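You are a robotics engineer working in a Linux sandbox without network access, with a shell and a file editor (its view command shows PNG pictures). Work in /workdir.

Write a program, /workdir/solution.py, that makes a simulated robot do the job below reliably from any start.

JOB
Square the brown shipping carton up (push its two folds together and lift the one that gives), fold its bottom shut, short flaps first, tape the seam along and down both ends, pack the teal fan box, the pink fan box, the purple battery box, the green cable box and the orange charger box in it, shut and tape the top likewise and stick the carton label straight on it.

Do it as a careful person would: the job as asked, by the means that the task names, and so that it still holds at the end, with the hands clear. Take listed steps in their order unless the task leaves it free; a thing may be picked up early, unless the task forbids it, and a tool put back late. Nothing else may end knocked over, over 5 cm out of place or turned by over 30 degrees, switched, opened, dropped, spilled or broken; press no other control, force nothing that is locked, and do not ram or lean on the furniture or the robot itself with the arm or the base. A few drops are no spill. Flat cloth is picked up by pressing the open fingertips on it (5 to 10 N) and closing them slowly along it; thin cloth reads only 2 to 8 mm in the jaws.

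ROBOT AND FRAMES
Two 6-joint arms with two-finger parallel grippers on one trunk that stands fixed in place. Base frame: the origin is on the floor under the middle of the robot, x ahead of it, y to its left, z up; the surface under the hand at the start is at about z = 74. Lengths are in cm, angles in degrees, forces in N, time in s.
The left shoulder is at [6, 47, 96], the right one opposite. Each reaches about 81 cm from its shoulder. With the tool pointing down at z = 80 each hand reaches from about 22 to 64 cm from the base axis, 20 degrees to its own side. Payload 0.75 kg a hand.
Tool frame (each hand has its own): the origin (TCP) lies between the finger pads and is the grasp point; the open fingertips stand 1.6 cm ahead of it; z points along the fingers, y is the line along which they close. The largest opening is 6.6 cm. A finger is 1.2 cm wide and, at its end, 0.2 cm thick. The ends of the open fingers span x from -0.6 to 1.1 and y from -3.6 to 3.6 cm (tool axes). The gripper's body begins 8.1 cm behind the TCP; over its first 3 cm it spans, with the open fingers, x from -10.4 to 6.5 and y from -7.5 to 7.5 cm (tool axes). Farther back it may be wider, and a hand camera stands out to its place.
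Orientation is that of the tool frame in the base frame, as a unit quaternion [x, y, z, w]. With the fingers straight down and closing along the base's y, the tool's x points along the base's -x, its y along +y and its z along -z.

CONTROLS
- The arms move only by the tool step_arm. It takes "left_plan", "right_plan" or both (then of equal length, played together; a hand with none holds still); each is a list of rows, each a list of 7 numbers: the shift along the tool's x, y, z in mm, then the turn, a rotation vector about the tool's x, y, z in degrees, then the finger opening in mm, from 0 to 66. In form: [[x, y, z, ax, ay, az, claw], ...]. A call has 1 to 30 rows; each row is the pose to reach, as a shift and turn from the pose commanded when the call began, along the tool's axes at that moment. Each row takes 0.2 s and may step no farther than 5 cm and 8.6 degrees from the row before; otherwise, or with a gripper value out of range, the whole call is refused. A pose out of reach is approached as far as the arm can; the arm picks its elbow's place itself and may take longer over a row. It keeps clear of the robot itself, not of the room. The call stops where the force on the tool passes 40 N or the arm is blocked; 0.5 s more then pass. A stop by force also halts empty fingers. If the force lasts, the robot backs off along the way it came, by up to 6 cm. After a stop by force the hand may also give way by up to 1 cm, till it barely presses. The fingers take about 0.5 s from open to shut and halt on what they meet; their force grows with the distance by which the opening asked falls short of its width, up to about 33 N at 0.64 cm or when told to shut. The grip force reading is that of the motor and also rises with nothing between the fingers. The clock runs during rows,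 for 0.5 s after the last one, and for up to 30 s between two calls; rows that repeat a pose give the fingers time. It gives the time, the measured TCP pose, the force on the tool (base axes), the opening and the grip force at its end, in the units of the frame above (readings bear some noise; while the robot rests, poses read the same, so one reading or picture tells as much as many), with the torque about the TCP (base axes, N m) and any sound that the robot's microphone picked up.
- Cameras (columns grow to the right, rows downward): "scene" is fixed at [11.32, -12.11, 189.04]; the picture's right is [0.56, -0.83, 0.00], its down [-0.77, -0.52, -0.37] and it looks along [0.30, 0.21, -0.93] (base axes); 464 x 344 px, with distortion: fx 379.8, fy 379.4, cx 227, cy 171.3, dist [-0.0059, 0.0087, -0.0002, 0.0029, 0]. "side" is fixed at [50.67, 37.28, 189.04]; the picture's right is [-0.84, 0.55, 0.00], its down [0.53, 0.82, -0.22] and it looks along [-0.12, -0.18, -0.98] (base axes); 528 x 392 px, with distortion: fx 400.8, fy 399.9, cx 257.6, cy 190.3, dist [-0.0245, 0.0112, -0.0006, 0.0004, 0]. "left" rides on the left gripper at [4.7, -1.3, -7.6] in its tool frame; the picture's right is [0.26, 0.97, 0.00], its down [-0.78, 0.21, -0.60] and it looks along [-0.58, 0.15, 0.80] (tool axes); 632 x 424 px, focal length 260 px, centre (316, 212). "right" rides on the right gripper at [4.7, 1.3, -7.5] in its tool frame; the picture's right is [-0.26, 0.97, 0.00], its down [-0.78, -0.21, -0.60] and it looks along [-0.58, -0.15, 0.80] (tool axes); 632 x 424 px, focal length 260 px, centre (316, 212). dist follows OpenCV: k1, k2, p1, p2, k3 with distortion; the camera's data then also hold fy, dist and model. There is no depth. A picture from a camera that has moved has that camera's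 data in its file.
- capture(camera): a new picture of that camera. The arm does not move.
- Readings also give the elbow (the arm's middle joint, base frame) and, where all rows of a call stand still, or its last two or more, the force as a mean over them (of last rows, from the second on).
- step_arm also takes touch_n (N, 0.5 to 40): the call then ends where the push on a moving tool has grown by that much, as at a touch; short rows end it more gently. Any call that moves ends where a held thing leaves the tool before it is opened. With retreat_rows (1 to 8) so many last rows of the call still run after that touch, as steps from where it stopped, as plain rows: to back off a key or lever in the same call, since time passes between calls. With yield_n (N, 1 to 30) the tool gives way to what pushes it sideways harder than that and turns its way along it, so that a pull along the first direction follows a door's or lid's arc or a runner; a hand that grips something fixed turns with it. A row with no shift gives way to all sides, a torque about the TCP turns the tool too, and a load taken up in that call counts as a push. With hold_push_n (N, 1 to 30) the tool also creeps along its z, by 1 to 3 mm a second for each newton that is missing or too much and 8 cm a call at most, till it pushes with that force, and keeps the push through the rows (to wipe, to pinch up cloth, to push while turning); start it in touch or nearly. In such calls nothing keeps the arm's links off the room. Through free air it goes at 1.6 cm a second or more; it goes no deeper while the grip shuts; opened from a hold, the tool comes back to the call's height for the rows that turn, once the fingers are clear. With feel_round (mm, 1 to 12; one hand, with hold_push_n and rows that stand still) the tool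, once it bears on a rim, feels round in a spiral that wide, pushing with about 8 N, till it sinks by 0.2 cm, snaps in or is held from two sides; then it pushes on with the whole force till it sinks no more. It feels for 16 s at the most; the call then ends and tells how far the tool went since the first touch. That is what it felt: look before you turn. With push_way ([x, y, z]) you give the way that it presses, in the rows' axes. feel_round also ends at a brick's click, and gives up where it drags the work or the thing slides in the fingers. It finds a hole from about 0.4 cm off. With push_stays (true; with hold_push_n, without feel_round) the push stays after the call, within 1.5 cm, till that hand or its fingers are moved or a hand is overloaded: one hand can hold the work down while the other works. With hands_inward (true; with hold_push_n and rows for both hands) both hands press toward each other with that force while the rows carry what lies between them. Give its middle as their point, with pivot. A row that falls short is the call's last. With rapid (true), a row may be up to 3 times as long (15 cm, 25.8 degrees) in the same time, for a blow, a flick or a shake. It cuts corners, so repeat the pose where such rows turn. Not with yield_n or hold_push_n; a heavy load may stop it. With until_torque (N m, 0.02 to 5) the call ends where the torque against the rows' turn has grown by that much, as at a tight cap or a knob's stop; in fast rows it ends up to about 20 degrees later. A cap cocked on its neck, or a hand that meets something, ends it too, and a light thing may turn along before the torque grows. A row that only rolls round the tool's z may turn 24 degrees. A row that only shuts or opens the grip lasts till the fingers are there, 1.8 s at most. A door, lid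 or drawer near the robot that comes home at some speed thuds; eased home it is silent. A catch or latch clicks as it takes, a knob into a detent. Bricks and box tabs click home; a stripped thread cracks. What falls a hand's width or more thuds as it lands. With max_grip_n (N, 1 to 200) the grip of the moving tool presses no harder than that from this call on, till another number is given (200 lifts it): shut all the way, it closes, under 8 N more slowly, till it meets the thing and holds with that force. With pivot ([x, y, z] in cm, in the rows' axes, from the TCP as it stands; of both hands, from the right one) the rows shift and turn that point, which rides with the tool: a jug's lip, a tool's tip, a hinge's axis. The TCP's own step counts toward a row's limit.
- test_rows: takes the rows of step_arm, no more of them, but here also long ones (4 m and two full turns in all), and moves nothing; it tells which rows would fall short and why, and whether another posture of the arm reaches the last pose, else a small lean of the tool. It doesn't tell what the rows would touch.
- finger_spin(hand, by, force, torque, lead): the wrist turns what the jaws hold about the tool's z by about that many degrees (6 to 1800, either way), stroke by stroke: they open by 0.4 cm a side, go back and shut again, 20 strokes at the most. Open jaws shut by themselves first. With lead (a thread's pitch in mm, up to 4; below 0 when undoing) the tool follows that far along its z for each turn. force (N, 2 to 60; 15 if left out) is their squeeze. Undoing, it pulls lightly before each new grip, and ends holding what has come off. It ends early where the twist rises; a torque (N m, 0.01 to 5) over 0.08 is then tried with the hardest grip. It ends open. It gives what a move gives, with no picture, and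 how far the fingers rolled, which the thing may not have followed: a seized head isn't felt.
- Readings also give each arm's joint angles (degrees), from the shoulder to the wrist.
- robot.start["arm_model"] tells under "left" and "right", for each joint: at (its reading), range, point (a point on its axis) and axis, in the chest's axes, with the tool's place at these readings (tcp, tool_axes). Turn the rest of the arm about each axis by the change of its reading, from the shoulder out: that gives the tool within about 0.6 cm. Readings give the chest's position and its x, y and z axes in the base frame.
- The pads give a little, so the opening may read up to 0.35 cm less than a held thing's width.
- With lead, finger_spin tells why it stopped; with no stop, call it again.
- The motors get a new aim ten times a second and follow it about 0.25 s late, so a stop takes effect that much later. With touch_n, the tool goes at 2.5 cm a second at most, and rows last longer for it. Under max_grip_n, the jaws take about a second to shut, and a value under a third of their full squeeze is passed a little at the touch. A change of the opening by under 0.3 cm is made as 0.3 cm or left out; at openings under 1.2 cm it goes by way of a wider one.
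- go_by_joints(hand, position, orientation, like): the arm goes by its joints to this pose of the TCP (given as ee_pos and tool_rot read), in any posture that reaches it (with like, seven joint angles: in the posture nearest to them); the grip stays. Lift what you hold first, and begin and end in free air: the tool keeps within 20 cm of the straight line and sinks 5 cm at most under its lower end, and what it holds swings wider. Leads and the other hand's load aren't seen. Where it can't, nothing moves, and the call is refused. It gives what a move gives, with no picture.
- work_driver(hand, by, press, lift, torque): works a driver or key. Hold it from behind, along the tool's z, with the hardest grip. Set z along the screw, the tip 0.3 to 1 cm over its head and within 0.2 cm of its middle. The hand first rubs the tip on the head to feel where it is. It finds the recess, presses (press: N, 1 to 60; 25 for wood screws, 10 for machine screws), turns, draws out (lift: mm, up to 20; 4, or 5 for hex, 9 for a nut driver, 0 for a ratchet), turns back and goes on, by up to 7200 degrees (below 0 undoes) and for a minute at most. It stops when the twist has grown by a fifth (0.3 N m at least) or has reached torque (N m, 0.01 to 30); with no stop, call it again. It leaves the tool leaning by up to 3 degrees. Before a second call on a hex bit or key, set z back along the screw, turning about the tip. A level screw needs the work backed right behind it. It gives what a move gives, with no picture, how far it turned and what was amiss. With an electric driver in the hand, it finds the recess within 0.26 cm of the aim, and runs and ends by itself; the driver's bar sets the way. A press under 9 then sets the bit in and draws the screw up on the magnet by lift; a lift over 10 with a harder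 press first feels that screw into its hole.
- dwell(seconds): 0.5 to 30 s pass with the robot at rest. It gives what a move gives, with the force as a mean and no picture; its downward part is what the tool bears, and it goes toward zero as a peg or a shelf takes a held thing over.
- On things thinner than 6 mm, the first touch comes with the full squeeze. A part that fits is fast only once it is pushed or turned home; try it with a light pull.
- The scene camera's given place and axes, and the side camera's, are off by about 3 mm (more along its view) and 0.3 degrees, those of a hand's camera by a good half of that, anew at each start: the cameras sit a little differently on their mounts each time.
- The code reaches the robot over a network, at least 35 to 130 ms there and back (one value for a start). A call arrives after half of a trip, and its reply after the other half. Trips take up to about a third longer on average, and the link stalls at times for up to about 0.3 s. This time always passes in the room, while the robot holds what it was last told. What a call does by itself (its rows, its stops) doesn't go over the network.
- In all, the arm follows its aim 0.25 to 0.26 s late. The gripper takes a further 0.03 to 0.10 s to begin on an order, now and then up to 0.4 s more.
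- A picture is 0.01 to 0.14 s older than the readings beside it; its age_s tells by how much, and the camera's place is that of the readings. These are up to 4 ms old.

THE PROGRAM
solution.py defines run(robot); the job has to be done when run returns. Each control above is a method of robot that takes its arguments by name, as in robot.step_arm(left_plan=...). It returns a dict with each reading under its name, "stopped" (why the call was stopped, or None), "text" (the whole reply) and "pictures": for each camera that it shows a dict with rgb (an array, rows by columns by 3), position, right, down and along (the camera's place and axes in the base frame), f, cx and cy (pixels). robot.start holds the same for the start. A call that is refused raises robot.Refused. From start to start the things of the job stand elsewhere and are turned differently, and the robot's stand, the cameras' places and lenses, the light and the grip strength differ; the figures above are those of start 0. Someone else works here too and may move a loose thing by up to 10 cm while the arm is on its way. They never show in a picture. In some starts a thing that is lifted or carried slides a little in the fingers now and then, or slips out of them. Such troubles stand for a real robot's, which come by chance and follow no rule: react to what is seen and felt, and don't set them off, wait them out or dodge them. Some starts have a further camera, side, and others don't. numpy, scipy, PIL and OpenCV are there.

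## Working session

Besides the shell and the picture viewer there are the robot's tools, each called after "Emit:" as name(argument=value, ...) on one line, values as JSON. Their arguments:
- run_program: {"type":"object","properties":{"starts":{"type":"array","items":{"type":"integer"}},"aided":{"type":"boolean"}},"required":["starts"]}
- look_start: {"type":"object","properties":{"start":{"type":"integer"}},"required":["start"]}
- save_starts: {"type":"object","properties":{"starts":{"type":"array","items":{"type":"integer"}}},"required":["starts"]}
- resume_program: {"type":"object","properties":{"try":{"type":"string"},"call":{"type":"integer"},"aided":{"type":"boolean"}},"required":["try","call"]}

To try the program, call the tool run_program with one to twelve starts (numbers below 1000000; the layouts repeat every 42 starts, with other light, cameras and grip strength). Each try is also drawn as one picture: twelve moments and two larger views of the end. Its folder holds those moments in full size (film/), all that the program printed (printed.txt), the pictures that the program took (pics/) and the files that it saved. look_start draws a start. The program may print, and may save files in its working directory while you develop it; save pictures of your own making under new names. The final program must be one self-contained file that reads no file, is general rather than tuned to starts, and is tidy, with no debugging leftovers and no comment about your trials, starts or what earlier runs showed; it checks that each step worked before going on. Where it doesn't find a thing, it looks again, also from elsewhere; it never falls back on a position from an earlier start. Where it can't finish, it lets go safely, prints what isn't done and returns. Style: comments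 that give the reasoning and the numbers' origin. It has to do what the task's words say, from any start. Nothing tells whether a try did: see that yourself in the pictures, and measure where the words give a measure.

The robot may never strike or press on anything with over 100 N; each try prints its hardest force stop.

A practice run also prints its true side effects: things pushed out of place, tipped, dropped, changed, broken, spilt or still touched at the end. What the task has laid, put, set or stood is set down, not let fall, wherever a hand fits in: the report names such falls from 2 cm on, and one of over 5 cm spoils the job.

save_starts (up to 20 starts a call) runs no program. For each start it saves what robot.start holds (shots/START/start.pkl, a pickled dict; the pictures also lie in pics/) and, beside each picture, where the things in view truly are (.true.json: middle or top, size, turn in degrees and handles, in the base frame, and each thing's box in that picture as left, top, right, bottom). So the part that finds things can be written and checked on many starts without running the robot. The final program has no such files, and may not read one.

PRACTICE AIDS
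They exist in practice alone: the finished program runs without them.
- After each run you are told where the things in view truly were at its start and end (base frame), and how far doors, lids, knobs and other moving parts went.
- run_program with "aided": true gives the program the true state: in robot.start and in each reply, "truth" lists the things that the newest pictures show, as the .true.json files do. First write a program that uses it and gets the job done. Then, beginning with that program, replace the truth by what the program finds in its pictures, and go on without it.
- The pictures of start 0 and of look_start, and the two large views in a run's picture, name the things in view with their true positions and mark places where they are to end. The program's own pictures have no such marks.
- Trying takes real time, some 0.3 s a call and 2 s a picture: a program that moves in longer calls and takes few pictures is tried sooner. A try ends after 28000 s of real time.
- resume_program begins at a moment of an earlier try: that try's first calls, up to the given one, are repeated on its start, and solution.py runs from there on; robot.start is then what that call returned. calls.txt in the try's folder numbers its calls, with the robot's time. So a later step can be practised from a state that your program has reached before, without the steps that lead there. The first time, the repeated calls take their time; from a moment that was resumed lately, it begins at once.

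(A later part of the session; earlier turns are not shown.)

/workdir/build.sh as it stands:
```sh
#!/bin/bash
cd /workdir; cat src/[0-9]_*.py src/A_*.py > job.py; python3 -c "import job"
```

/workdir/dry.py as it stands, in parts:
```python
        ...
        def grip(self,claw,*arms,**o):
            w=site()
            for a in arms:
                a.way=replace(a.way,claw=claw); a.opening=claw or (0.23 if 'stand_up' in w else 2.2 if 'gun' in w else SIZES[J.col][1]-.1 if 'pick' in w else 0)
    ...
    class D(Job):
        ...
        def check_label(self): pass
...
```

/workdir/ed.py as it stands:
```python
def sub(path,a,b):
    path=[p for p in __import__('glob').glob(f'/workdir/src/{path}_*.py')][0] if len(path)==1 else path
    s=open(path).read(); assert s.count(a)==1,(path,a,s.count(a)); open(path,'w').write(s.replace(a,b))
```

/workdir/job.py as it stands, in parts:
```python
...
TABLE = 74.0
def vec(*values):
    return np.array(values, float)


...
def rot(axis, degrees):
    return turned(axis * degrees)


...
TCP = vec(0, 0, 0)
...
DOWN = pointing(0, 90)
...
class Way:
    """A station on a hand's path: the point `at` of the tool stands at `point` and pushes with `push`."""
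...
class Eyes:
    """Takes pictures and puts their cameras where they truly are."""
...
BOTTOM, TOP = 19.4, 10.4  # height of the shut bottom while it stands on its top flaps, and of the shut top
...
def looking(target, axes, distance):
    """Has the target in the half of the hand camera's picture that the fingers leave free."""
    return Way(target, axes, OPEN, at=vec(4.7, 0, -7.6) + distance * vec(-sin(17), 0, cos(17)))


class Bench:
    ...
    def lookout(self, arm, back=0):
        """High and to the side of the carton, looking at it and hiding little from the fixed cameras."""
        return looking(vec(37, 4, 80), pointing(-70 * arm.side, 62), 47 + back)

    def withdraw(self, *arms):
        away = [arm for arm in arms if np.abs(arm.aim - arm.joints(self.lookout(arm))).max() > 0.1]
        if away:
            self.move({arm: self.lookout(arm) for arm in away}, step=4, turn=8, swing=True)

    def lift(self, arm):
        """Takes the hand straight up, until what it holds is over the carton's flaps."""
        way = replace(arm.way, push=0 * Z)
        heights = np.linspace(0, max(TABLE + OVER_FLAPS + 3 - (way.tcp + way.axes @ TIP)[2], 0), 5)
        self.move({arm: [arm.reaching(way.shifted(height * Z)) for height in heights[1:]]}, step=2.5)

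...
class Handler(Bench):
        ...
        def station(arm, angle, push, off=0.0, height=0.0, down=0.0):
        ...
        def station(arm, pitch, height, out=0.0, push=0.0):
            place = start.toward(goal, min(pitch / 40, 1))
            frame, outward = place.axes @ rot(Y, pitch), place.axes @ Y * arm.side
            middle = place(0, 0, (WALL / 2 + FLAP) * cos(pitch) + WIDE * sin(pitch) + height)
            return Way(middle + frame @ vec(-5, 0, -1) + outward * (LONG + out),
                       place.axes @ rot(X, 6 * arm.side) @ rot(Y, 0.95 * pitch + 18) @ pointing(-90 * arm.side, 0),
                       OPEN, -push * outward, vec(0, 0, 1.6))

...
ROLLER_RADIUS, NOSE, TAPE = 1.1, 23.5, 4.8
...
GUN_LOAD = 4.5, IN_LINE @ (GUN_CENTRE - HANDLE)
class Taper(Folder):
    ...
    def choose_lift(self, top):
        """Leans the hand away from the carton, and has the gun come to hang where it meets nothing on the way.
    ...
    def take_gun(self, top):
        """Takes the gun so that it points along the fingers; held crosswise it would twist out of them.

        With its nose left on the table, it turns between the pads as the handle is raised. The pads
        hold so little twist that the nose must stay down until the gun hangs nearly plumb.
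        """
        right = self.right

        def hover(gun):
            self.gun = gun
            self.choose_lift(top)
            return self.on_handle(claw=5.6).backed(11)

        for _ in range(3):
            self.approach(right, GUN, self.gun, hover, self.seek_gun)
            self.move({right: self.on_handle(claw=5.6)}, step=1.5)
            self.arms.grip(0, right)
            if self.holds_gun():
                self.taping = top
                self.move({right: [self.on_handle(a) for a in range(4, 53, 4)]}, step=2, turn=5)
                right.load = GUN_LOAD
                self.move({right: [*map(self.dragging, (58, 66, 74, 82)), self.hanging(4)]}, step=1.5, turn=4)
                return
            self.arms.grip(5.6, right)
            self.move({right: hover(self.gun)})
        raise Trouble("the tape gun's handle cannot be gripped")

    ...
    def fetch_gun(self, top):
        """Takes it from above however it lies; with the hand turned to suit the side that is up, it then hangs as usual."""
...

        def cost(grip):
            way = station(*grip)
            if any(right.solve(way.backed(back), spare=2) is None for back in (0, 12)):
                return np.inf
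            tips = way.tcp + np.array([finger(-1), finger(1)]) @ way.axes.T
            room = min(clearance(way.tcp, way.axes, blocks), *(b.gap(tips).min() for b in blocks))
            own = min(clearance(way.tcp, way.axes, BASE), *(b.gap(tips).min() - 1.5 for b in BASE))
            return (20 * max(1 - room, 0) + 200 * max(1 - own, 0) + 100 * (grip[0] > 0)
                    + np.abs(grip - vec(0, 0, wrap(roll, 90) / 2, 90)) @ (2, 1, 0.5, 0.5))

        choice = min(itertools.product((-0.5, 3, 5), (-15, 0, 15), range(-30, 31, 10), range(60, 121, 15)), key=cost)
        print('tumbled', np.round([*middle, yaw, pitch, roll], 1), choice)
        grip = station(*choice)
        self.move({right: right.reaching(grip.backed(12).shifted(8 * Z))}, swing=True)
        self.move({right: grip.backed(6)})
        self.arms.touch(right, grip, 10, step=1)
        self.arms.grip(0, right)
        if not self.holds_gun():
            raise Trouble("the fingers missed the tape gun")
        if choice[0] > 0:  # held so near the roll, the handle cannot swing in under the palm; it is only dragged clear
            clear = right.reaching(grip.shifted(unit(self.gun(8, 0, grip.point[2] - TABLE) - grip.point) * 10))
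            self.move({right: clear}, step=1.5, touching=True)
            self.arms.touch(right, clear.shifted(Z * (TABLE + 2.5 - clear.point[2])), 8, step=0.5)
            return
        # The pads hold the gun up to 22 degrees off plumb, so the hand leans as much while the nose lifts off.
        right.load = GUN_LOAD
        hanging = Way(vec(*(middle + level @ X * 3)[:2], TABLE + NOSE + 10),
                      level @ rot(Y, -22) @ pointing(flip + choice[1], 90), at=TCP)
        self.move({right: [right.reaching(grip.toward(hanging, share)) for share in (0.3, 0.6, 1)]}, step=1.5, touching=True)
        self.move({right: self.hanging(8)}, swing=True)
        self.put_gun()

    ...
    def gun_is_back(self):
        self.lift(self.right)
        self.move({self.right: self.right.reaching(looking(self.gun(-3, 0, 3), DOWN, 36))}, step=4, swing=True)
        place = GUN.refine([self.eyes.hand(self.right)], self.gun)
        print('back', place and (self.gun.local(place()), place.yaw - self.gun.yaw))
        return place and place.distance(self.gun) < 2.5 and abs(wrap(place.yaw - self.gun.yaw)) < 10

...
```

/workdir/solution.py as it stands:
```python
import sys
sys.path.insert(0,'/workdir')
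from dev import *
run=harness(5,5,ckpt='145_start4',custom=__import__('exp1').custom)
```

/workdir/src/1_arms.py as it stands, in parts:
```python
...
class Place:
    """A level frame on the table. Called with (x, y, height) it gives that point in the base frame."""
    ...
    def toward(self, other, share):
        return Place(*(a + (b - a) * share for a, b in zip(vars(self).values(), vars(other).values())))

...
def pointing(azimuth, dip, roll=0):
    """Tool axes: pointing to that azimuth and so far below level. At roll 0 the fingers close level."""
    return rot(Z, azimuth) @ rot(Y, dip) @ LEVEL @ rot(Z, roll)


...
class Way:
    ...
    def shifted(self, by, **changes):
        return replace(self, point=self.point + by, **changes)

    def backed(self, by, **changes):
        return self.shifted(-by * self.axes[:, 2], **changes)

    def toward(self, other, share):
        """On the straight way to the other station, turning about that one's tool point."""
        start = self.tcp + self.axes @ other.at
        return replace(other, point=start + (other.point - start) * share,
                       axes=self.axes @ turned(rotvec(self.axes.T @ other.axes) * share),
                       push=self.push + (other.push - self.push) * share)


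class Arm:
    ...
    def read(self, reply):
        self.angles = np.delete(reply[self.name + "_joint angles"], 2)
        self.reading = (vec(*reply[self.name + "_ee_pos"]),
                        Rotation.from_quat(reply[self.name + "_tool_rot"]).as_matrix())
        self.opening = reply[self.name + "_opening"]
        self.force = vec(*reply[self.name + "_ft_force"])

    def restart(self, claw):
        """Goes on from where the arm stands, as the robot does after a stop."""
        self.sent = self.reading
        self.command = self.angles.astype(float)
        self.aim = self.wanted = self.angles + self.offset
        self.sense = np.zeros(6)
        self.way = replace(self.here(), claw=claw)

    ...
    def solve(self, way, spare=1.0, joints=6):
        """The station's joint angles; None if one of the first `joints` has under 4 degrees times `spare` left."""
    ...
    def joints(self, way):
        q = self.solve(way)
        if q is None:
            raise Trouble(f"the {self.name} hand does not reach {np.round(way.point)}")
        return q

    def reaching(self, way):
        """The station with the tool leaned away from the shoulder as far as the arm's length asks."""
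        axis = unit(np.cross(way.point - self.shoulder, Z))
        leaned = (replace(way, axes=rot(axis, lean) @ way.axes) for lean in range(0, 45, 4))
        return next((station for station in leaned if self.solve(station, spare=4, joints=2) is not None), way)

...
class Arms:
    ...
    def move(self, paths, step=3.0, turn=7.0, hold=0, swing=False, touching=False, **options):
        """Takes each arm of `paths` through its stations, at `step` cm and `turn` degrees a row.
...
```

```bash
cd /workdir && cat dry.py | cut -c1-220
```

```text
"""kinematic dry run over the layouts: python dry.py [starts]  - perfect arms and eyes; tells reach trouble and near misses"""
import sys,pickle,inspect,traceback
sys.path.insert(0,'/workdir')
import job
from job import *
np.set_printoptions(precision=1,suppress=True,linewidth=200)
L=pickle.load(open('/workdir/tmp/layouts.pkl','rb'))
job.print=lambda *a,**k:None
FING=lambda c:np.array([(x,s*(c/2+y),z) for s in(-1,1) for x,y,z in((-.6,0,1.6),(1.1,.3,1.6),(-.8,.8,-2),(1.2,.8,-2),(-1,1.6,-6),(1.4,1.6,-6))])
AIM={}
_cf=Arm.command_for
def cf(self,q,way):
    c=_cf(self,q,way); AIM[c.tobytes()]=q; return c
Arm.command_for=cf
def site():
    fr=[f for f in inspect.stack(0)[2:9] if f.function not in('check','dry','mapstar','worker','move','play','go','roll','touch','settle','<dictcomp>','<listcomp>')]
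    return '<'.join(f'{f.function}:{f.lineno}' for f in fr[:2 if fr[0].function in('withdraw','approach','lift') else 1])
def dry(s,noise=0):
    d=L[s]; rng=np.random.default_rng(s+noise); warn={}
    P=lambda p:Place(float(p.x),float(p.y),float(p.yaw))
    def jit(p,a=1,b=4): return Place(p.x+rng.uniform(-a,a),p.y+rng.uniform(-a,a),p.yaw+rng.uniform(-b,b)) if noise else p
    class A(Arms):
        def __init__(self):
            self.left,self.right=self.both=Arm('left'),Arm('right'); self.heard=type('H',(list,),{'clear':lambda s:None})(['rip']); self.stopped=None
            for a in self.both:
                a.angles=Eyes.CALIBRATION_POSTURES[-1].copy(); a.reading=a.forward(a.angles); a.opening=6.6; a.force=0; a.restart(6.6)
        def go_by_joints(self,arm,pose,angles): arm.angles=angles; arm.restart(arm.way.claw)
        def play(self,commands,**o):
            w=site()
            for row in zip(*commands.values()):
                for arm,(q,c) in zip(commands,row):
                    jump=np.abs(q-arm.command).max(); arm.command=q
                    if jump>25: note(w,arm,'jump',-jump)
                    arm.angles=AIM.get(q.tobytes(),q); arm.opening=c
                    if abs(q[4])<12: note(w,arm,'straightwrist',abs(q[4]))
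                check(w,commands)
            for arm in commands: arm.angles=arm.aim.copy()
        def wait(self,s): pass
        def grip(self,claw,*arms,**o):
            w=site()
            for a in arms:
                a.way=replace(a.way,claw=claw); a.opening=claw or (0.23 if 'stand_up' in w else 2.2 if 'gun' in w else SIZES[J.col][1]-.1 if 'pick' in w else 0)
        def touch(self,arm,way,force,step):
            up=1 if 'prise' in site() else 0.6 if 'gun' in site() else 0
            self.move({arm:way.shifted(up*Z)},step=step); return up
    def note(w,arm,what,g):
        k=(w,arm.name[0],what); warn[k]=min(warn.get(k,99),g)
    def check(w,moving):
        body={}
        for a in J.both:
            tcp,R=a.forward(a.angles); pts=a.chain(a.angles)[1]
            body[a]=np.vstack([tcp+HAND_BODY@R.T,tcp+FING(a.opening)@R.T]),np.linspace(pts[1],pts[3],8)
        for a in moving:
            b,fore=body[a]; hand=b[:len(HAND_BODY)]
            G={'base':min(k.gap(b).min() for k in BASE)+.3,'wall':J.wall-b[:,1].max()-.5,'table':hand[:,2].min()-TABLE,
               'leaf':np.max([.87*(d['leaf']+.55*(b[:,2]-TABLE)-b[:,0]),np.abs(b[:,1]-3)-19,b[:,2]-TABLE-28],axis=0).min()}
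            if not('gun' in w or a.load): G['gun']=min(k.gap(b).min() for k in gun_blocks(J.gun))
            elif 'gun' in w: G['gun']=min(k.gap(hand).min() for k in gun_blocks(J.gun)) if not a.load and a.way.claw>0 else 9
            G['feeder']=feeder_block(J.label).gap(hand if 'label' in w else b).min()
            for c,p in J.boxes.items():
                if c not in J.packed and c!=J.col: G[c]=Block(p,SIZES[c]).gap(b).min()
            if J.high and w.startswith(('withdraw','approach','take_gun','put_gun','pick','take_label','lift','sweep')): G['carton']=Block(J.carton,(2*WIDE,2*LONG,J.high)).gap(b).min()
            o=body[J.left if a is J.right else J.right]
            cm=[a_.forward(a_.command) for a_ in J.both]; cb=[t+np.vstack([HAND_BODY,FING(a_.opening)])@R.T for (t,R),a_ in zip(cm,J.both)]
            G['hands-asked']=np.linalg.norm(cb[0][:,None]-cb[1],axis=2).min()-1.5; G['base-asked']=min(k.gap(cb[a is J.right]).min() for k in BASE)
            G['hands']=min(np.linalg.norm(b[:,None]-o[0],axis=2).min()-1,np.linalg.norm(b[:,None]-o[1],axis=2).min()-5)
            if a.load:
                tcp,R=a.forward(a.angles); g=tcp+(np.r_[disc(5.6,(3.63,.85,0)),disc(5.6,(3.63,.85,5.8)),block(vec(5.7,5.2,5.6),(12.5,-3.6,2.8))]-HANDLE)@IN_LINE.T@R.T
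                if not w.startswith(('take_gun','put_gun')) or tcp[2]>TABLE+23:
                    G['gun-feeder']=feeder_block(J.label).gap(g).min(); G['gun-table']=g[:,2].min()-TABLE
                    G['gun-lefthand']=np.linalg.norm(g[:,None]-o[0],axis=2).min()-1
                    if not w.startswith('lay_strip'): G['gun-carton']=Block(J.carton,(2*WIDE,2*LONG,J.high)).gap(g).min()
            for k,g in G.items():
                if g<.5: note(w,a,k,g)
    class D(Job):
        def __init__(self):
            self.arms=A(); self.left,self.right=self.both=self.arms.both; self.move=self.arms.move; self.packed=[]; self.col=None; self.high=0
            self.carton,self.gun,self.label=P(d['flat']),P(d['gun']),P(d['label']); self.boxes={c:P(d[c]) for c in BOXES}
            self.near,self.far,self.wall=max(d['edge'],22),d['leaf'],66; self.angle=None; self.twist=0; self.spot=None; self.folded=False; self.n=0; self.sides=['up','far','down']; self.skews=[None,0]
        def survey(self):
            self.withdraw(*self.both); self.move({arm: looking(vec(41, 38 * arm.side, TABLE), DOWN, 45) for arm in self.both},step=4, turn=8, swing=True); self.withdraw(*self.both)
        def stands_on_head(self): self.withdraw(*self.both); return True
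        def taped_side(self): self.withdraw(*self.both); self.high=19.4; return self.sides.pop(0)
        def label_skew(self): self.withdraw(*self.both); return self.skews.pop(0)
        def see_tape(self,top): self.find_carton(carton(top),self.right); self.n+=1; return 0 if self.n%2 else 19
        def find_carton(self,thing,*a,**k):
            self.withdraw(*a)
            if thing is not FLAT_CARTON: self.high=thing.parts[0][:,2].max(); self.carton=jit(self.carton,*((.7,3) if 'stow' not in site() else (0,0)))
        def find_tube(self): self.withdraw(*self.both); self.angle=90; self.high=0
        def approach(self,arm,thing,place,hover,seek): self.move({arm:hover(place)},step=4,swing=True); return place
        def make_room(self,m):
            job.print=lambda *a,**k: spots.append(str(a[1:]))
            super().make_room(m); job.print=lambda *a,**k:None
        def aim_gun(self,top,start,taped):
            self.twist=0.; self.move({self.right: self.rolling(-20, max(top + 5, 18), 50)}, swing=True); self.move({self.right: self.rolling(start-1, top + ROLLER_RADIUS + 3, 45)})
        def aim_label(self):
            self.twist=0.; self.move({self.right: self.over_flap(9),self.left: looking(self.carton(LABEL_ASIDE, 0, TOP + 5), pointing(-90, 70), 22)}, swing=True); return True
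        def check_label(self): pass
        def pack(self,c):
            self.col=c; b=self.pick(c); self.lift(self.left); self.packed.append(c); self.stow(b); self.col=None
        def shut(self,top):
            if top==TOP: self.boxes.clear()
            super().shut(top); self.high=top
        def lay_over(self): self.high=0; super().lay_over()
        def stand_up(self,*a): self.high=0; super().stand_up(*a); spots.append(f'{self.spot.x:.0f},{self.spot.y:.0f}/{self.dip}')
        def twist_to(self,goal,top,wall):
            self.high=0; super().twist_to(goal,top,wall)
    spots=[]; J=D(); fails=[]
    for i,(name,step) in enumerate(J.steps()):
        try: step()
        except Trouble as e:
            fails.append(f"FAIL {i} {e} "+'<'.join(f'{t.name}:{t.lineno}' for t in traceback.extract_tb(e.__traceback__)[::-1] if t.name not in('joints','move','go','dry','<lambda>','<dictcomp>'))[:60])
            J.right.load=None
            for a in J.both: w=J.lookout(a); a.angles=a.joints(w); a.restart(6.6)
            if i<3: break
    return s,spots,fails,warn
if __name__=='__main__':
    from multiprocessing import Pool
    from functools import partial
    import os
    S=list(map(int,sys.argv[1:])) or range(42); W={}
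    for s,spots,fails,warn in Pool(2).imap(partial(dry,noise=int(os.environ.get('N',0))),S):
        if os.environ.get('V'): print(s,*spots)
        if fails or len(S)<5: print(s,spots,*fails,sep='\n   ')
        for k,g in warn.items(): W.setdefault(k,[]).append((round(float(g),1),s))
    for k,v in sorted(W.items(),key=lambda kv:kv[0][2]):
        if min(v)[0]<float(os.environ.get('G',0.2)) or k[2]=='straightwrist': print(k[2],k[1],k[0],len(v),' '.join(f'{s}:{g}' for g,s in sorted(v)[:7]))
```

```bash
cd /workdir && python3 - <<'E'
from ed import sub
sub('7','''            if any(right.solve(way.backed(back), spare=2) is None for back in (0, 12)):
                return np.inf
''','''            angles = [right.solve(station, spare=2) for station in (way, way.backed(3), way.backed(6), *lifting(way, grip[1]))]
            if any(q is None for q in angles) or np.abs(np.diff(angles, axis=0)).max() > 60:
                return np.inf
''')
sub('7','''        def cost(grip):
            way = station(*grip)
''','''        def lifting(way, skew):
            """The pads hold the gun up to 22 degrees off plumb, so the hand leans as much while the nose lifts off."""
            hanging = Way(vec(*(middle + level @ X * 3)[:2], TABLE + NOSE + 10),
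                          level @ rot(Y, -22) @ pointing(flip + skew, 90), at=TCP)
            return [right.reaching(way.toward(hanging, share)) for share in (0.25, 0.5, 0.75, 1)]

        def cost(grip):
            way = station(*grip)
''')
sub('7','''        # The pads hold the gun up to 22 degrees off plumb, so the hand leans as much while the nose lifts off.
        right.load = GUN_LOAD
        hanging = Way(vec(*(middle + level @ X * 3)[:2], TABLE + NOSE + 10),
                      level @ rot(Y, -22) @ pointing(flip + choice[1], 90), at=TCP)
        self.move({right: [right.reaching(grip.toward(hanging, share)) for share in (0.3, 0.6, 1)]}, step=1.5, touching=True)
''','''        right.load = GUN_LOAD
        self.move({right: lifting(replace(grip, claw=0), choice[1])}, step=1.5, touching=True)
''')
sub('7','''(-0.5, 3, 5), (-15, 0, 15), range(-30, 31, 10), range(60, 121, 15))''','''(-0.5, 3, 5), (-20, 0, 20, 180), range(-30, 31, 15), (65, 90, 115))''')
sub('7','''        self.move({right: right.reaching(grip.backed(12).shifted(8 * Z))}, swing=True)
        self.move({right: grip.backed(6)})
''','''        self.move({right: replace(lifting(grip, choice[1])[-1], claw=5.6)}, swing=True)
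        self.move({right: [*lifting(grip.backed(6), choice[1])[-2::-1], grip.backed(6)]})
''')
sub('7','''pointing(flip + skew, 90), at=TCP)''','''pointing(flip + skew, 90), way.claw, at=TCP)''')
sub('7','''replace(lifting(grip, choice[1])[-1], claw=5.6)''','''lifting(grip, choice[1])[-1]''')
s=open('dry.py').read()
s=s.replace("a.angles=Eyes.CALIBRATION_POSTURES[-1].copy();","self.robot=type('R',(),{'Refused':KeyError}); a.angles=Eyes.CALIBRATION_POSTURES[-1].copy();")
s=s.replace("self.folded=False; self.n=0;","self.folded=False; self.taping=None; self.n=0;")
s=s.replace("        def check_label(self): pass\n","        def gun_is_back(self): self.lift(self.right); self.move({self.right: self.right.reaching(looking(self.gun(-3, 0, 3), DOWN, 36))}, step=4, swing=True); return True\n")
s=s.replace("    spots=[]; J=D(); fails=[]\n","""    spots=[]; J=D(); fails=[]
    if __import__('os').environ.get('GUN'):
        J.carton=Place(36,4); J.high=0; J.choose_lift(BOTTOM); J.withdraw(*J.both)
        for k in range(12):
            n=(J.gun.x+rng.uniform(-14,2),rng.uniform(-30,-12),77.5,rng.uniform(-60,60),0,rng.choice([0,90,180,270]))
            J.find_tumbled_gun=lambda top:(list(J.move({J.right: looking(vec(x,-y, TABLE), DOWN, 42)},swing=True) for x,y in ((27,20),)),n)[1]
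            job.print=lambda *a:spots.append(str(a[1:]))
            try: J.fetch_gun(BOTTOM)
            except Trouble as e:
                fails.append(f"{spots[-1]} {e} "+'<'.join(f'{t.name}:{t.lineno}' for t in traceback.extract_tb(e.__traceback__)[::-1] if t.name not in('joints','move','dry'))[:60])
                J.right.load=None
                for a in J.both: w=J.lookout(a); a.angles=a.joints(w); a.restart(6.6)
        return s,[],fails,warn
""")
open('dry.py','w').write(s)
E
./build.sh; time GUN=1 G=-1.5 python3 dry.py 0 4 13 30 2>&1 | cut -c1-200
```

```text
0
   []
4
   []
13
   []
30
   []
feeder r fetch_gun:1620 1 30:-1.7
feeder r fetch_gun:1621 1 30:-3.8
gun-feeder r fetch_gun:1631 2 30:-5.9 0:-0.8
gun-table r fetch_gun:1631 4 30:-18.8 0:-18.5 4:-18.4 13:-18.4
real	0m24.465s
user	0m41.324s
sys	0m5.115s
```

```bash
cd /workdir; ls; wc -l src/*.py; cat go.sh build.sh; ls runs | tail -5
```

```text
__pycache__
al.sh
build.sh
crop.sh
dev.py
dry.py
ed.py
exp.py
exp1.py
go.sh
hand.py
job.py
last.sh
lg.sh
lg2.sh
lib.py
lib0.py
log.txt
moved.py
out.sh
pics
runs
shots
solution.py
src
start0
strips.py
tmp
unroll.py
   397 src/1_arms.py
   298 src/2_eyes.py
   147 src/3_things.py
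   148 src/4_bench.py
   364 src/5_carton.py
   127 src/6_flaps.py
   297 src/7_tape.py
   134 src/8_pack.py
   110 src/9_label.py
    58 src/A_run.py
  2080 total
#!/bin/bash
# go.sh "harness args"
cd /workdir; ./build.sh && printf "import sys\nsys.path.insert(0,'/workdir')\nfrom dev import *\nrun=harness($1)\n" > solution.py
#!/bin/bash
cd /workdir; cat src/[0-9]_*.py src/A_*.py > job.py; python3 -c "import job"
147_start4
148_start4
149_start4
150_start4
151_start4
```

```bash
cd /workdir; cat src/1_arms.py src/A_run.py
```

```text
"""Squares, tapes, packs, shuts and labels the shipping carton.

Lengths are in cm, angles in degrees, forces in N, all in the base frame unless said otherwise.
"""
import itertools
from dataclasses import dataclass, field, replace
from functools import cached_property

import cv2
import numpy as np
from scipy.optimize import minimize
from scipy.spatial.transform import Rotation


class Trouble(Exception):
    """A step that cannot be finished."""


# ---------------------------------------------------------------------------------------------
# Geometry
# ---------------------------------------------------------------------------------------------

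X, Y, Z = np.eye(3)
TABLE = 74.0


def vec(*values):
    return np.array(values, float)


def unit(v):
    return v / np.linalg.norm(v)


def turned(rotvec):
    """The rotation matrix of a rotation vector in degrees."""
    return cv2.Rodrigues(np.radians(np.asarray(rotvec, float)))[0]


def rot(axis, degrees):
    return turned(axis * degrees)


def rotvec(matrix):
    return Rotation.from_matrix(matrix).as_rotvec(degrees=True)


def sin(degrees):
    return np.sin(np.radians(degrees))


def cos(degrees):
    return np.cos(np.radians(degrees))


def wrap(degrees, period=360):
    return (degrees + period / 2) % period - period / 2


def heading(v):
    return np.degrees(np.arctan2(v[1], v[0]))


@dataclass(frozen=True)
class Place:
    """A level frame on the table. Called with (x, y, height) it gives that point in the base frame."""
    x: float
    y: float
    yaw: float = 0.0

    @property
    def axes(self):
        return rot(Z, self.yaw)

    def __call__(self, x=0.0, y=0.0, z=0.0):
        return vec(self.x, self.y, TABLE) + self.axes @ vec(x, y, z)

    def local(self, points):
        return (points - self()) @ self.axes

    def moved(self, x=0.0, y=0.0, yaw=0.0):
        return Place(*self(x, y)[:2], self.yaw + yaw)

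    def toward(self, other, share):
        return Place(*(a + (b - a) * share for a, b in zip(vars(self).values(), vars(other).values())))

    def distance(self, other):
        return np.hypot(self.x - other.x, self.y - other.y)


# ---------------------------------------------------------------------------------------------
# The arms
# ---------------------------------------------------------------------------------------------

# Links and joint ranges as robot.start["arm_model"] gives them. Its third joint never moves.
UPPER_ARM, UPPER_ARM_LEAN, FOREARM, HAND = 30.594, 11.31, 30.0, 20.0
JOINT_RANGE = np.array([[-175, 175], [-104, 70], [2, 178], [-175, 175], [-105, 126], [-175, 175]])
LEVEL = np.column_stack([-Z, Y, X])  # the tool pointing ahead, its small camera underneath

# The joints are springs with friction: N m per radian, from how far they give under a known push,
# and the degrees by which each stays behind its aim.
STIFFNESS = vec(77, 265, 260, 44, 96, 10)
FRICTION_LAG = vec(0.17, 0.55, 0.27, 0.12, 0.2, 0.22)

TCP = vec(0, 0, 0)
TIP = vec(0, 0, 1.7)  # the fingertips, in the tool's axes
OPEN = 6.6


def pointing(azimuth, dip, roll=0):
    """Tool axes: pointing to that azimuth and so far below level. At roll 0 the fingers close level."""
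    return rot(Z, azimuth) @ rot(Y, dip) @ LEVEL @ rot(Z, roll)


DOWN = pointing(0, 90)


@dataclass(frozen=True)
class Way:
    """A station on a hand's path: the point `at` of the tool stands at `point` and pushes with `push`."""
    point: np.ndarray
    axes: np.ndarray
    claw: float = None
    push: np.ndarray = field(default_factory=lambda: np.zeros(3))
    at: np.ndarray = field(default_factory=TIP.copy)
    cocked: bool = False  # the wrist bent upward; it starts bent downward

    @property
    def tcp(self):
        return self.point - self.axes @ self.at

    def shifted(self, by, **changes):
        return replace(self, point=self.point + by, **changes)

    def backed(self, by, **changes):
        return self.shifted(-by * self.axes[:, 2], **changes)

    def toward(self, other, share):
        """On the straight way to the other station, turning about that one's tool point."""
        start = self.tcp + self.axes @ other.at
        return replace(other, point=start + (other.point - start) * share,
                       axes=self.axes @ turned(rotvec(self.axes.T @ other.axes) * share),
                       push=self.push + (other.push - self.push) * share)


class Arm:
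    """One arm. Its poses are true ones: the readings with the joints' offsets put right."""

    def __init__(self, name):
        self.name = name
        self.side = 1 if name == "left" else -1  # the sign of y on this arm's side
        self.shoulder = vec(6, 47 * self.side, 96)
        self.offset = np.zeros(6)  # true minus read joint angles
        self.mount = np.zeros(6)   # shift and turn of the camera on the hand
        self.sag = np.zeros(6)     # where the joints come to rest in free air, less their aim
        self.sense = np.zeros(6)   # the way each joint last turned
        self.adrift = False        # whether its commanded pose is only roughly known
        self.load = None           # weight and centre (tool axes) of a heavy thing in the hand

    def read(self, reply):
        self.angles = np.delete(reply[self.name + "_joint angles"], 2)
        self.reading = (vec(*reply[self.name + "_ee_pos"]),
                        Rotation.from_quat(reply[self.name + "_tool_rot"]).as_matrix())
        self.opening = reply[self.name + "_opening"]
        self.force = vec(*reply[self.name + "_ft_force"])

    def restart(self, claw):
        """Goes on from where the arm stands, as the robot does after a stop."""
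        self.sent = self.reading
        self.command = self.angles.astype(float)
        self.aim = self.wanted = self.angles + self.offset
        self.sense = np.zeros(6)
        self.way = replace(self.here(), claw=claw)

    def here(self, at=TIP):
        tcp, axes = self.forward(self.angles + self.offset)
        return Way(tcp + axes @ at, axes, at=at, cocked=self.angles[4] + self.offset[4] < 0)

    def chain(self, q):
        """Each joint's axis and a point on it, and the tool's axes."""
        m = -self.side
        base = rot(Z, m * q[0])
        elbow = self.shoulder + base @ rot(Y, q[1] + UPPER_ARM_LEAN) @ Z * UPPER_ARM
        fore = base @ rot(Y, q[1] + q[2] - 90)
        wrist = elbow + fore @ X * FOREARM
        rolled = fore @ rot(X, m * q[3])
        tool = rolled @ rot(Y, q[4]) @ rot(X, m * q[5]) @ LEVEL
        axes = np.array([m * Z, base @ Y, base @ Y, m * fore @ X, rolled @ Y, m * tool @ Z])
        return axes, np.array([self.shoulder, self.shoulder, elbow, wrist, wrist, wrist]), tool

    def forward(self, q):
        _, points, tool = self.chain(q)
        return points[-1] + tool @ Z * HAND, tool

    def solve(self, way, spare=1.0, joints=6):
        """The station's joint angles; None if one of the first `joints` has under 4 degrees times `spare` left."""
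        m = -self.side
        wrist = way.tcp - way.axes @ Z * HAND - self.shoulder
        out, span = np.hypot(*wrist[:2]), np.linalg.norm(wrist)
        if not 8 < span < UPPER_ARM + FOREARM - 0.2 * spare:
            return None
        rise = np.degrees(np.arctan2(wrist[2], out)
                          + np.arccos((UPPER_ARM ** 2 + span ** 2 - FOREARM ** 2) / (2 * UPPER_ARM * span)))
        slope = np.degrees(np.arctan2(wrist[2] - UPPER_ARM * sin(rise), out - UPPER_ARM * cos(rise)))
        w = (rot(Z, heading(wrist)) @ rot(Y, -slope)).T @ way.axes @ LEVEL.T
        shoulder = 90 - rise - UPPER_ARM_LEAN
        q = vec(m * heading(wrist), shoulder, 90 - shoulder - slope, m * heading((-w[2, 0], w[1, 0])),
                np.degrees(np.arccos(np.clip(w[0, 0], -1, 1))), m * heading((w[0, 2], w[0, 1])))
        if way.cocked:
            q[3:] = wrap(q[3] + 180), -q[4], wrap(q[5] + 180)
        inside = (q > JOINT_RANGE[:, 0] + 4 * spare) & (q < JOINT_RANGE[:, 1] - 4 * spare)
        return q if inside[:joints].all() else None

    def joints(self, way):
        q = self.solve(way)
        if q is None:
            raise Trouble(f"the {self.name} hand does not reach {np.round(way.point)}")
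        return q

    def reaching(self, way):
        """The station with the tool leaned away from the shoulder as far as the arm's length asks."""
        axis = unit(np.cross(way.point - self.shoulder, Z))
        leaned = (replace(way, axes=rot(axis, lean) @ way.axes) for lean in range(0, 45, 4))
        return next((station for station in leaned if self.solve(station, spare=4, joints=2) is not None), way)

    def give(self, q, way):
        """The degrees by which the joints must be aimed beyond q for the push and the load."""
        axes, points, tool = self.chain(q)
        tcp = points[-1] + tool @ Z * HAND

        def bend(force, at):
            return np.degrees((np.cross(tcp + tool @ at - points, force) * axes).sum(1) / 100 / STIFFNESS)

        # The robot takes an arm that stays 6.5 cm or 7.5 degrees behind its aim for blocked; friction adds to both.
        pushing = bend(way.push, way.at)
        pushing /= max(np.linalg.norm(self.forward(q + pushing)[0] - tcp) / 5.6, abs(pushing[0]) / 6.2, 1)
        return pushing + (bend(self.load[0] * Z, self.load[1]) if self.load else 0)

    def asked(self, way):
        """About the angles that are asked for at this station; by these the robot keeps clear of itself."""
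        return self.joints(way) - self.offset - self.sag

    def command_for(self, q, way):
        """The joint angles to ask for, so that the joints truly get to q."""
        wanted = q + self.give(q, way) - self.sag
        change = wanted - self.wanted
        self.sense = np.where(np.abs(change) > 0.02, np.sign(change), self.sense)
        self.aim, self.way, self.wanted = q, way, wanted
        return wanted + FRICTION_LAG * self.sense - self.offset


class Arms:
    """Moves both arms along stations, in rows that step_arm takes."""

    ROW_SHIFT, ROW_TURN, ROWS = 4.8, 8.3, 30  # a little under the limits of step_arm

    def __init__(self, robot):
        self.robot = robot
        self.left, self.right = self.both = Arm("left"), Arm("right")
        self.heard, self.calls = [], 0
        self.take(robot.start)
        for arm in self.both:
            arm.restart(min(arm.opening, OPEN))

    def take(self, reply):
        self.calls += 1
        # A row that falls short shifts all later ones, so it counts as a stop.
        self.stopped = reply["stopped"] or next((key for key in reply if "out of reach" in key), None)
        self.heard += [str(value) for key, value in reply.items() if "heard" in key]
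        for arm in self.both:
            arm.read(reply)
            if reply["stopped"]:  # it sets the commanded poses of both hands to the measured ones
                arm.sent, arm.command = arm.reading, arm.angles

    def go_by_joints(self, arm, pose, angles):
        self.take(self.robot.go_by_joints(
            hand=arm.name, position=pose[0].tolist(), orientation=Rotation.from_matrix(pose[1]).as_quat().tolist(),
            like=np.insert(angles, 2, 0).tolist()))
        arm.restart(arm.way.claw)
        if not self.stopped:
            arm.sent, arm.command = pose, angles

    def zero(self, *arms):
        """Rows count from a commanded pose that no reading shows; go_by_joints sets it outright."""
        for arm in arms:
            try:
                self.go_by_joints(arm, arm.reading, arm.angles)
                arm.adrift = False
            except self.robot.Refused:  # too near the robot itself; it is done before a later move
                arm.restart(arm.way.claw)
                arm.adrift = True

    def move(self, paths, step=3.0, turn=7.0, hold=0, swing=False, touching=False, **options):
        """Takes each arm of `paths` through its stations, at `step` cm and `turn` degrees a row.

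        With `swing` the joints turn evenly instead of the tool going straight. Unless a hand pushes
        or is `touching`, what it falls short at the end is made good in the moves that follow.
        """
        paths = {arm: path if isinstance(path, list) else [path] for arm, path in paths.items()}
        commands = {arm: [] for arm in paths}
        self.zero(*(arm for arm in paths if arm.adrift and swing))
        for arm, path in paths.items():
            if path[0].cocked != arm.way.cocked:  # rows do not take the wrist through its straight position
                angles = arm.asked(path[0])
                self.go_by_joints(arm, arm.forward(angles), angles)
        for leg in range(max(map(len, paths.values()))):
            ends, count = {}, 1
            for arm, path in paths.items():
                end = path[min(leg, len(path) - 1)]
                end = replace(end, claw=arm.way.claw) if end.claw is None else end
                ends[arm] = arm.way, arm.aim, end, arm.joints(end)
                count = max(count, np.linalg.norm(end.point - arm.way.toward(end, 0).point) / step,
                            np.linalg.norm(rotvec(arm.way.axes.T @ end.axes)) / turn,
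                            np.linalg.norm(end.push - arm.way.push) / 4,
                            np.abs(ends[arm][3] - arm.aim).max() / 14)
            count = int(np.ceil(count - 1e-6))
            for arm, (start, q_start, end, q_end) in ends.items():
                for share in np.arange(1, count + 1) / count:
                    way = start.toward(end, share)
                    q = q_start + (q_end - q_start) * share if swing else arm.joints(way)
                    commands[arm].append((arm.command_for(q, way), way.claw))
        self.play({arm: rows + rows[-1:] * hold for arm, rows in commands.items()}, **options)
        for arm in paths:
            if not (self.stopped or touching or arm.way.push.any()):
                arm.sag += 0.8 * np.clip(arm.angles + arm.offset - arm.aim, -1.5, 1.5)
        if self.stopped and "as much as was asked" not in self.stopped:
            why = self.stopped
            if "out of reach" in why:
                self.zero(*paths)
            raise Trouble(f"the arm was stopped: {why}")

    def touch(self, arm, way, force, step):
        """Goes toward the station until the hand meets something, and tells how far above it that is.

        The joints' friction alone may stop it, so only a second stop at the same height counts.
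        """
        height = np.inf
        for _ in range(5):
            self.move({arm: way}, step=step, touching=True, touch_n=force)
            before, height = height, (arm.here(way.at).point - way.point)[2]
            if not self.stopped or before - height < 0.15:
                break
        self.push_again()
        return height

    def push_again(self):
        """A stop of one hand takes the other's push off as well."""
        for arm in self.both:
            if arm.way.push.any():
                self.move({arm: arm.way})

    def play(self, commands, **options):
        """Sends rows of joint angles and openings, split where a row would be too long."""
        rows = {arm: [] for arm in commands}
        for row in zip(*commands.values()):
            for count in itertools.count(1):
                parts = {arm: [arm.forward(arm.command + (q - arm.command) * k / count)
                               for k in range(1, count + 1)] for arm, (q, _) in zip(commands, row)}
                if count > 30 or all(self.short([(rows[arm] or [arm.sent])[-1]] + poses)
                                     for arm, poses in parts.items()):
                    break
            for arm, (q, claw) in zip(commands, row):
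                rows[arm] += [(*pose, claw) for pose in parts[arm]]
                arm.command = q
        for first in range(0, len(rows[arm]), self.ROWS):
            plans = {}
            for arm in commands:
                origin, axes = arm.sent
                chunk = rows[arm][first:first + self.ROWS]
                plans[arm.name + "_plan"] = [
                    np.r_[(p - origin) @ axes * 10, rotvec(axes.T @ r), claw * 10].tolist() for p, r, claw in chunk]
                arm.sent = chunk[-1][:2]
            self.take(self.robot.step_arm(**plans, **options))
            if self.stopped:
                for arm in commands:
                    arm.restart(arm.way.claw)
                return

    def short(self, poses):
        return all(np.linalg.norm(b[0] - a[0]) < self.ROW_SHIFT
                   and np.linalg.norm(rotvec(a[1].T @ b[1])) < self.ROW_TURN for a, b in zip(poses, poses[1:]))

    def settle(self, *arms, within=0.25):
        """Repeats the last station until the hands truly stand there."""
        for _ in range(3):
            if all(np.linalg.norm(arm.here(arm.way.at).point - arm.way.point) < within for arm in arms):
                return
            self.move({arm: arm.way for arm in arms})

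    def wait(self, seconds):
        self.take(self.robot.dwell(seconds=seconds))

    def grip(self, claw, *arms, **options):
        """Opens or shuts the fingers; such a row lasts until they are there."""
        for arm in arms:
            arm.way = replace(arm.way, claw=claw)
        self.take(self.robot.step_arm(**{arm.name + "_plan": [[0] * 6 + [claw * 10]] for arm in arms}, **options))


# ---------------------------------------------------------------------------------------------
# The job
# ---------------------------------------------------------------------------------------------

class Job(Labeller):

    def let_go(self):
        """Sets down what the hands hold and takes them back out of the way, as far as the arms allow."""
        def back_off(arm):
            way = arm.here(TCP)
            self.arms.grip(max(arm.way.claw, min(arm.opening + 0.6, OPEN)), arm)
            steeper = rot(Y, 12 * max(way.axes[0, 2], 0)) @ way.axes  # backing level, it would meet the base plate
            self.move({arm: arm.reaching(way.backed(6, axes=steeper).shifted(Z))}, step=1.5, touching=True)
            self.lift(arm)

        actions = [self.return_gun, *(lambda arm=arm: back_off(arm) for arm in self.both), lambda: self.withdraw(*self.both)]
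        for action in actions:
            try:
                action()
            except (Trouble, self.arms.robot.Refused) as trouble:
                print(f"While letting go, {trouble}.")

    def attempt(self, name, step):
        """Each step begins with a look at how things stand, so it can be begun anew."""
        for _ in range(3):
            try:
                step()
                return True
            except (Trouble, self.arms.robot.Refused) as trouble:
                print(f"While {name}, {trouble}.")
                self.let_go()
        return False

    def steps(self):
        return [("finding the things", self.survey),
                ("squaring the carton", self.square),
                ("standing it bottom up", self.stand_on_head),
                ("folding the bottom shut", lambda: self.shut(BOTTOM)),
                ("taping the bottom to one end", lambda: self.tape_right_end(BOTTOM, False)),
                ("turning the carton round", lambda: self.turn_round(BOTTOM)),
                ("taping the bottom to the other end", lambda: self.tape_right_end(BOTTOM, True)),
                ("turning it upright", self.turn_upright),
                *((f"packing the {colour} box", lambda colour=colour: self.pack(colour)) for colour in BOXES),
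                ("folding the top shut", lambda: self.shut(TOP)),
                ("taping the top to one end", lambda: self.tape_right_end(TOP, False)),
                ("turning the carton round", lambda: self.turn_round(TOP)),
                ("taping the top to the other end", lambda: self.tape_right_end(TOP, True)),
                ("sticking the label on", self.stick_label)]


def run(robot):
    job = Job(robot)
    steps = job.steps()
    while steps and job.attempt(*steps[0]):
        del steps[0]
    print("Not done: " + "; ".join(name for name, _ in steps) + "." if steps else "The carton is packed and labelled.")
```

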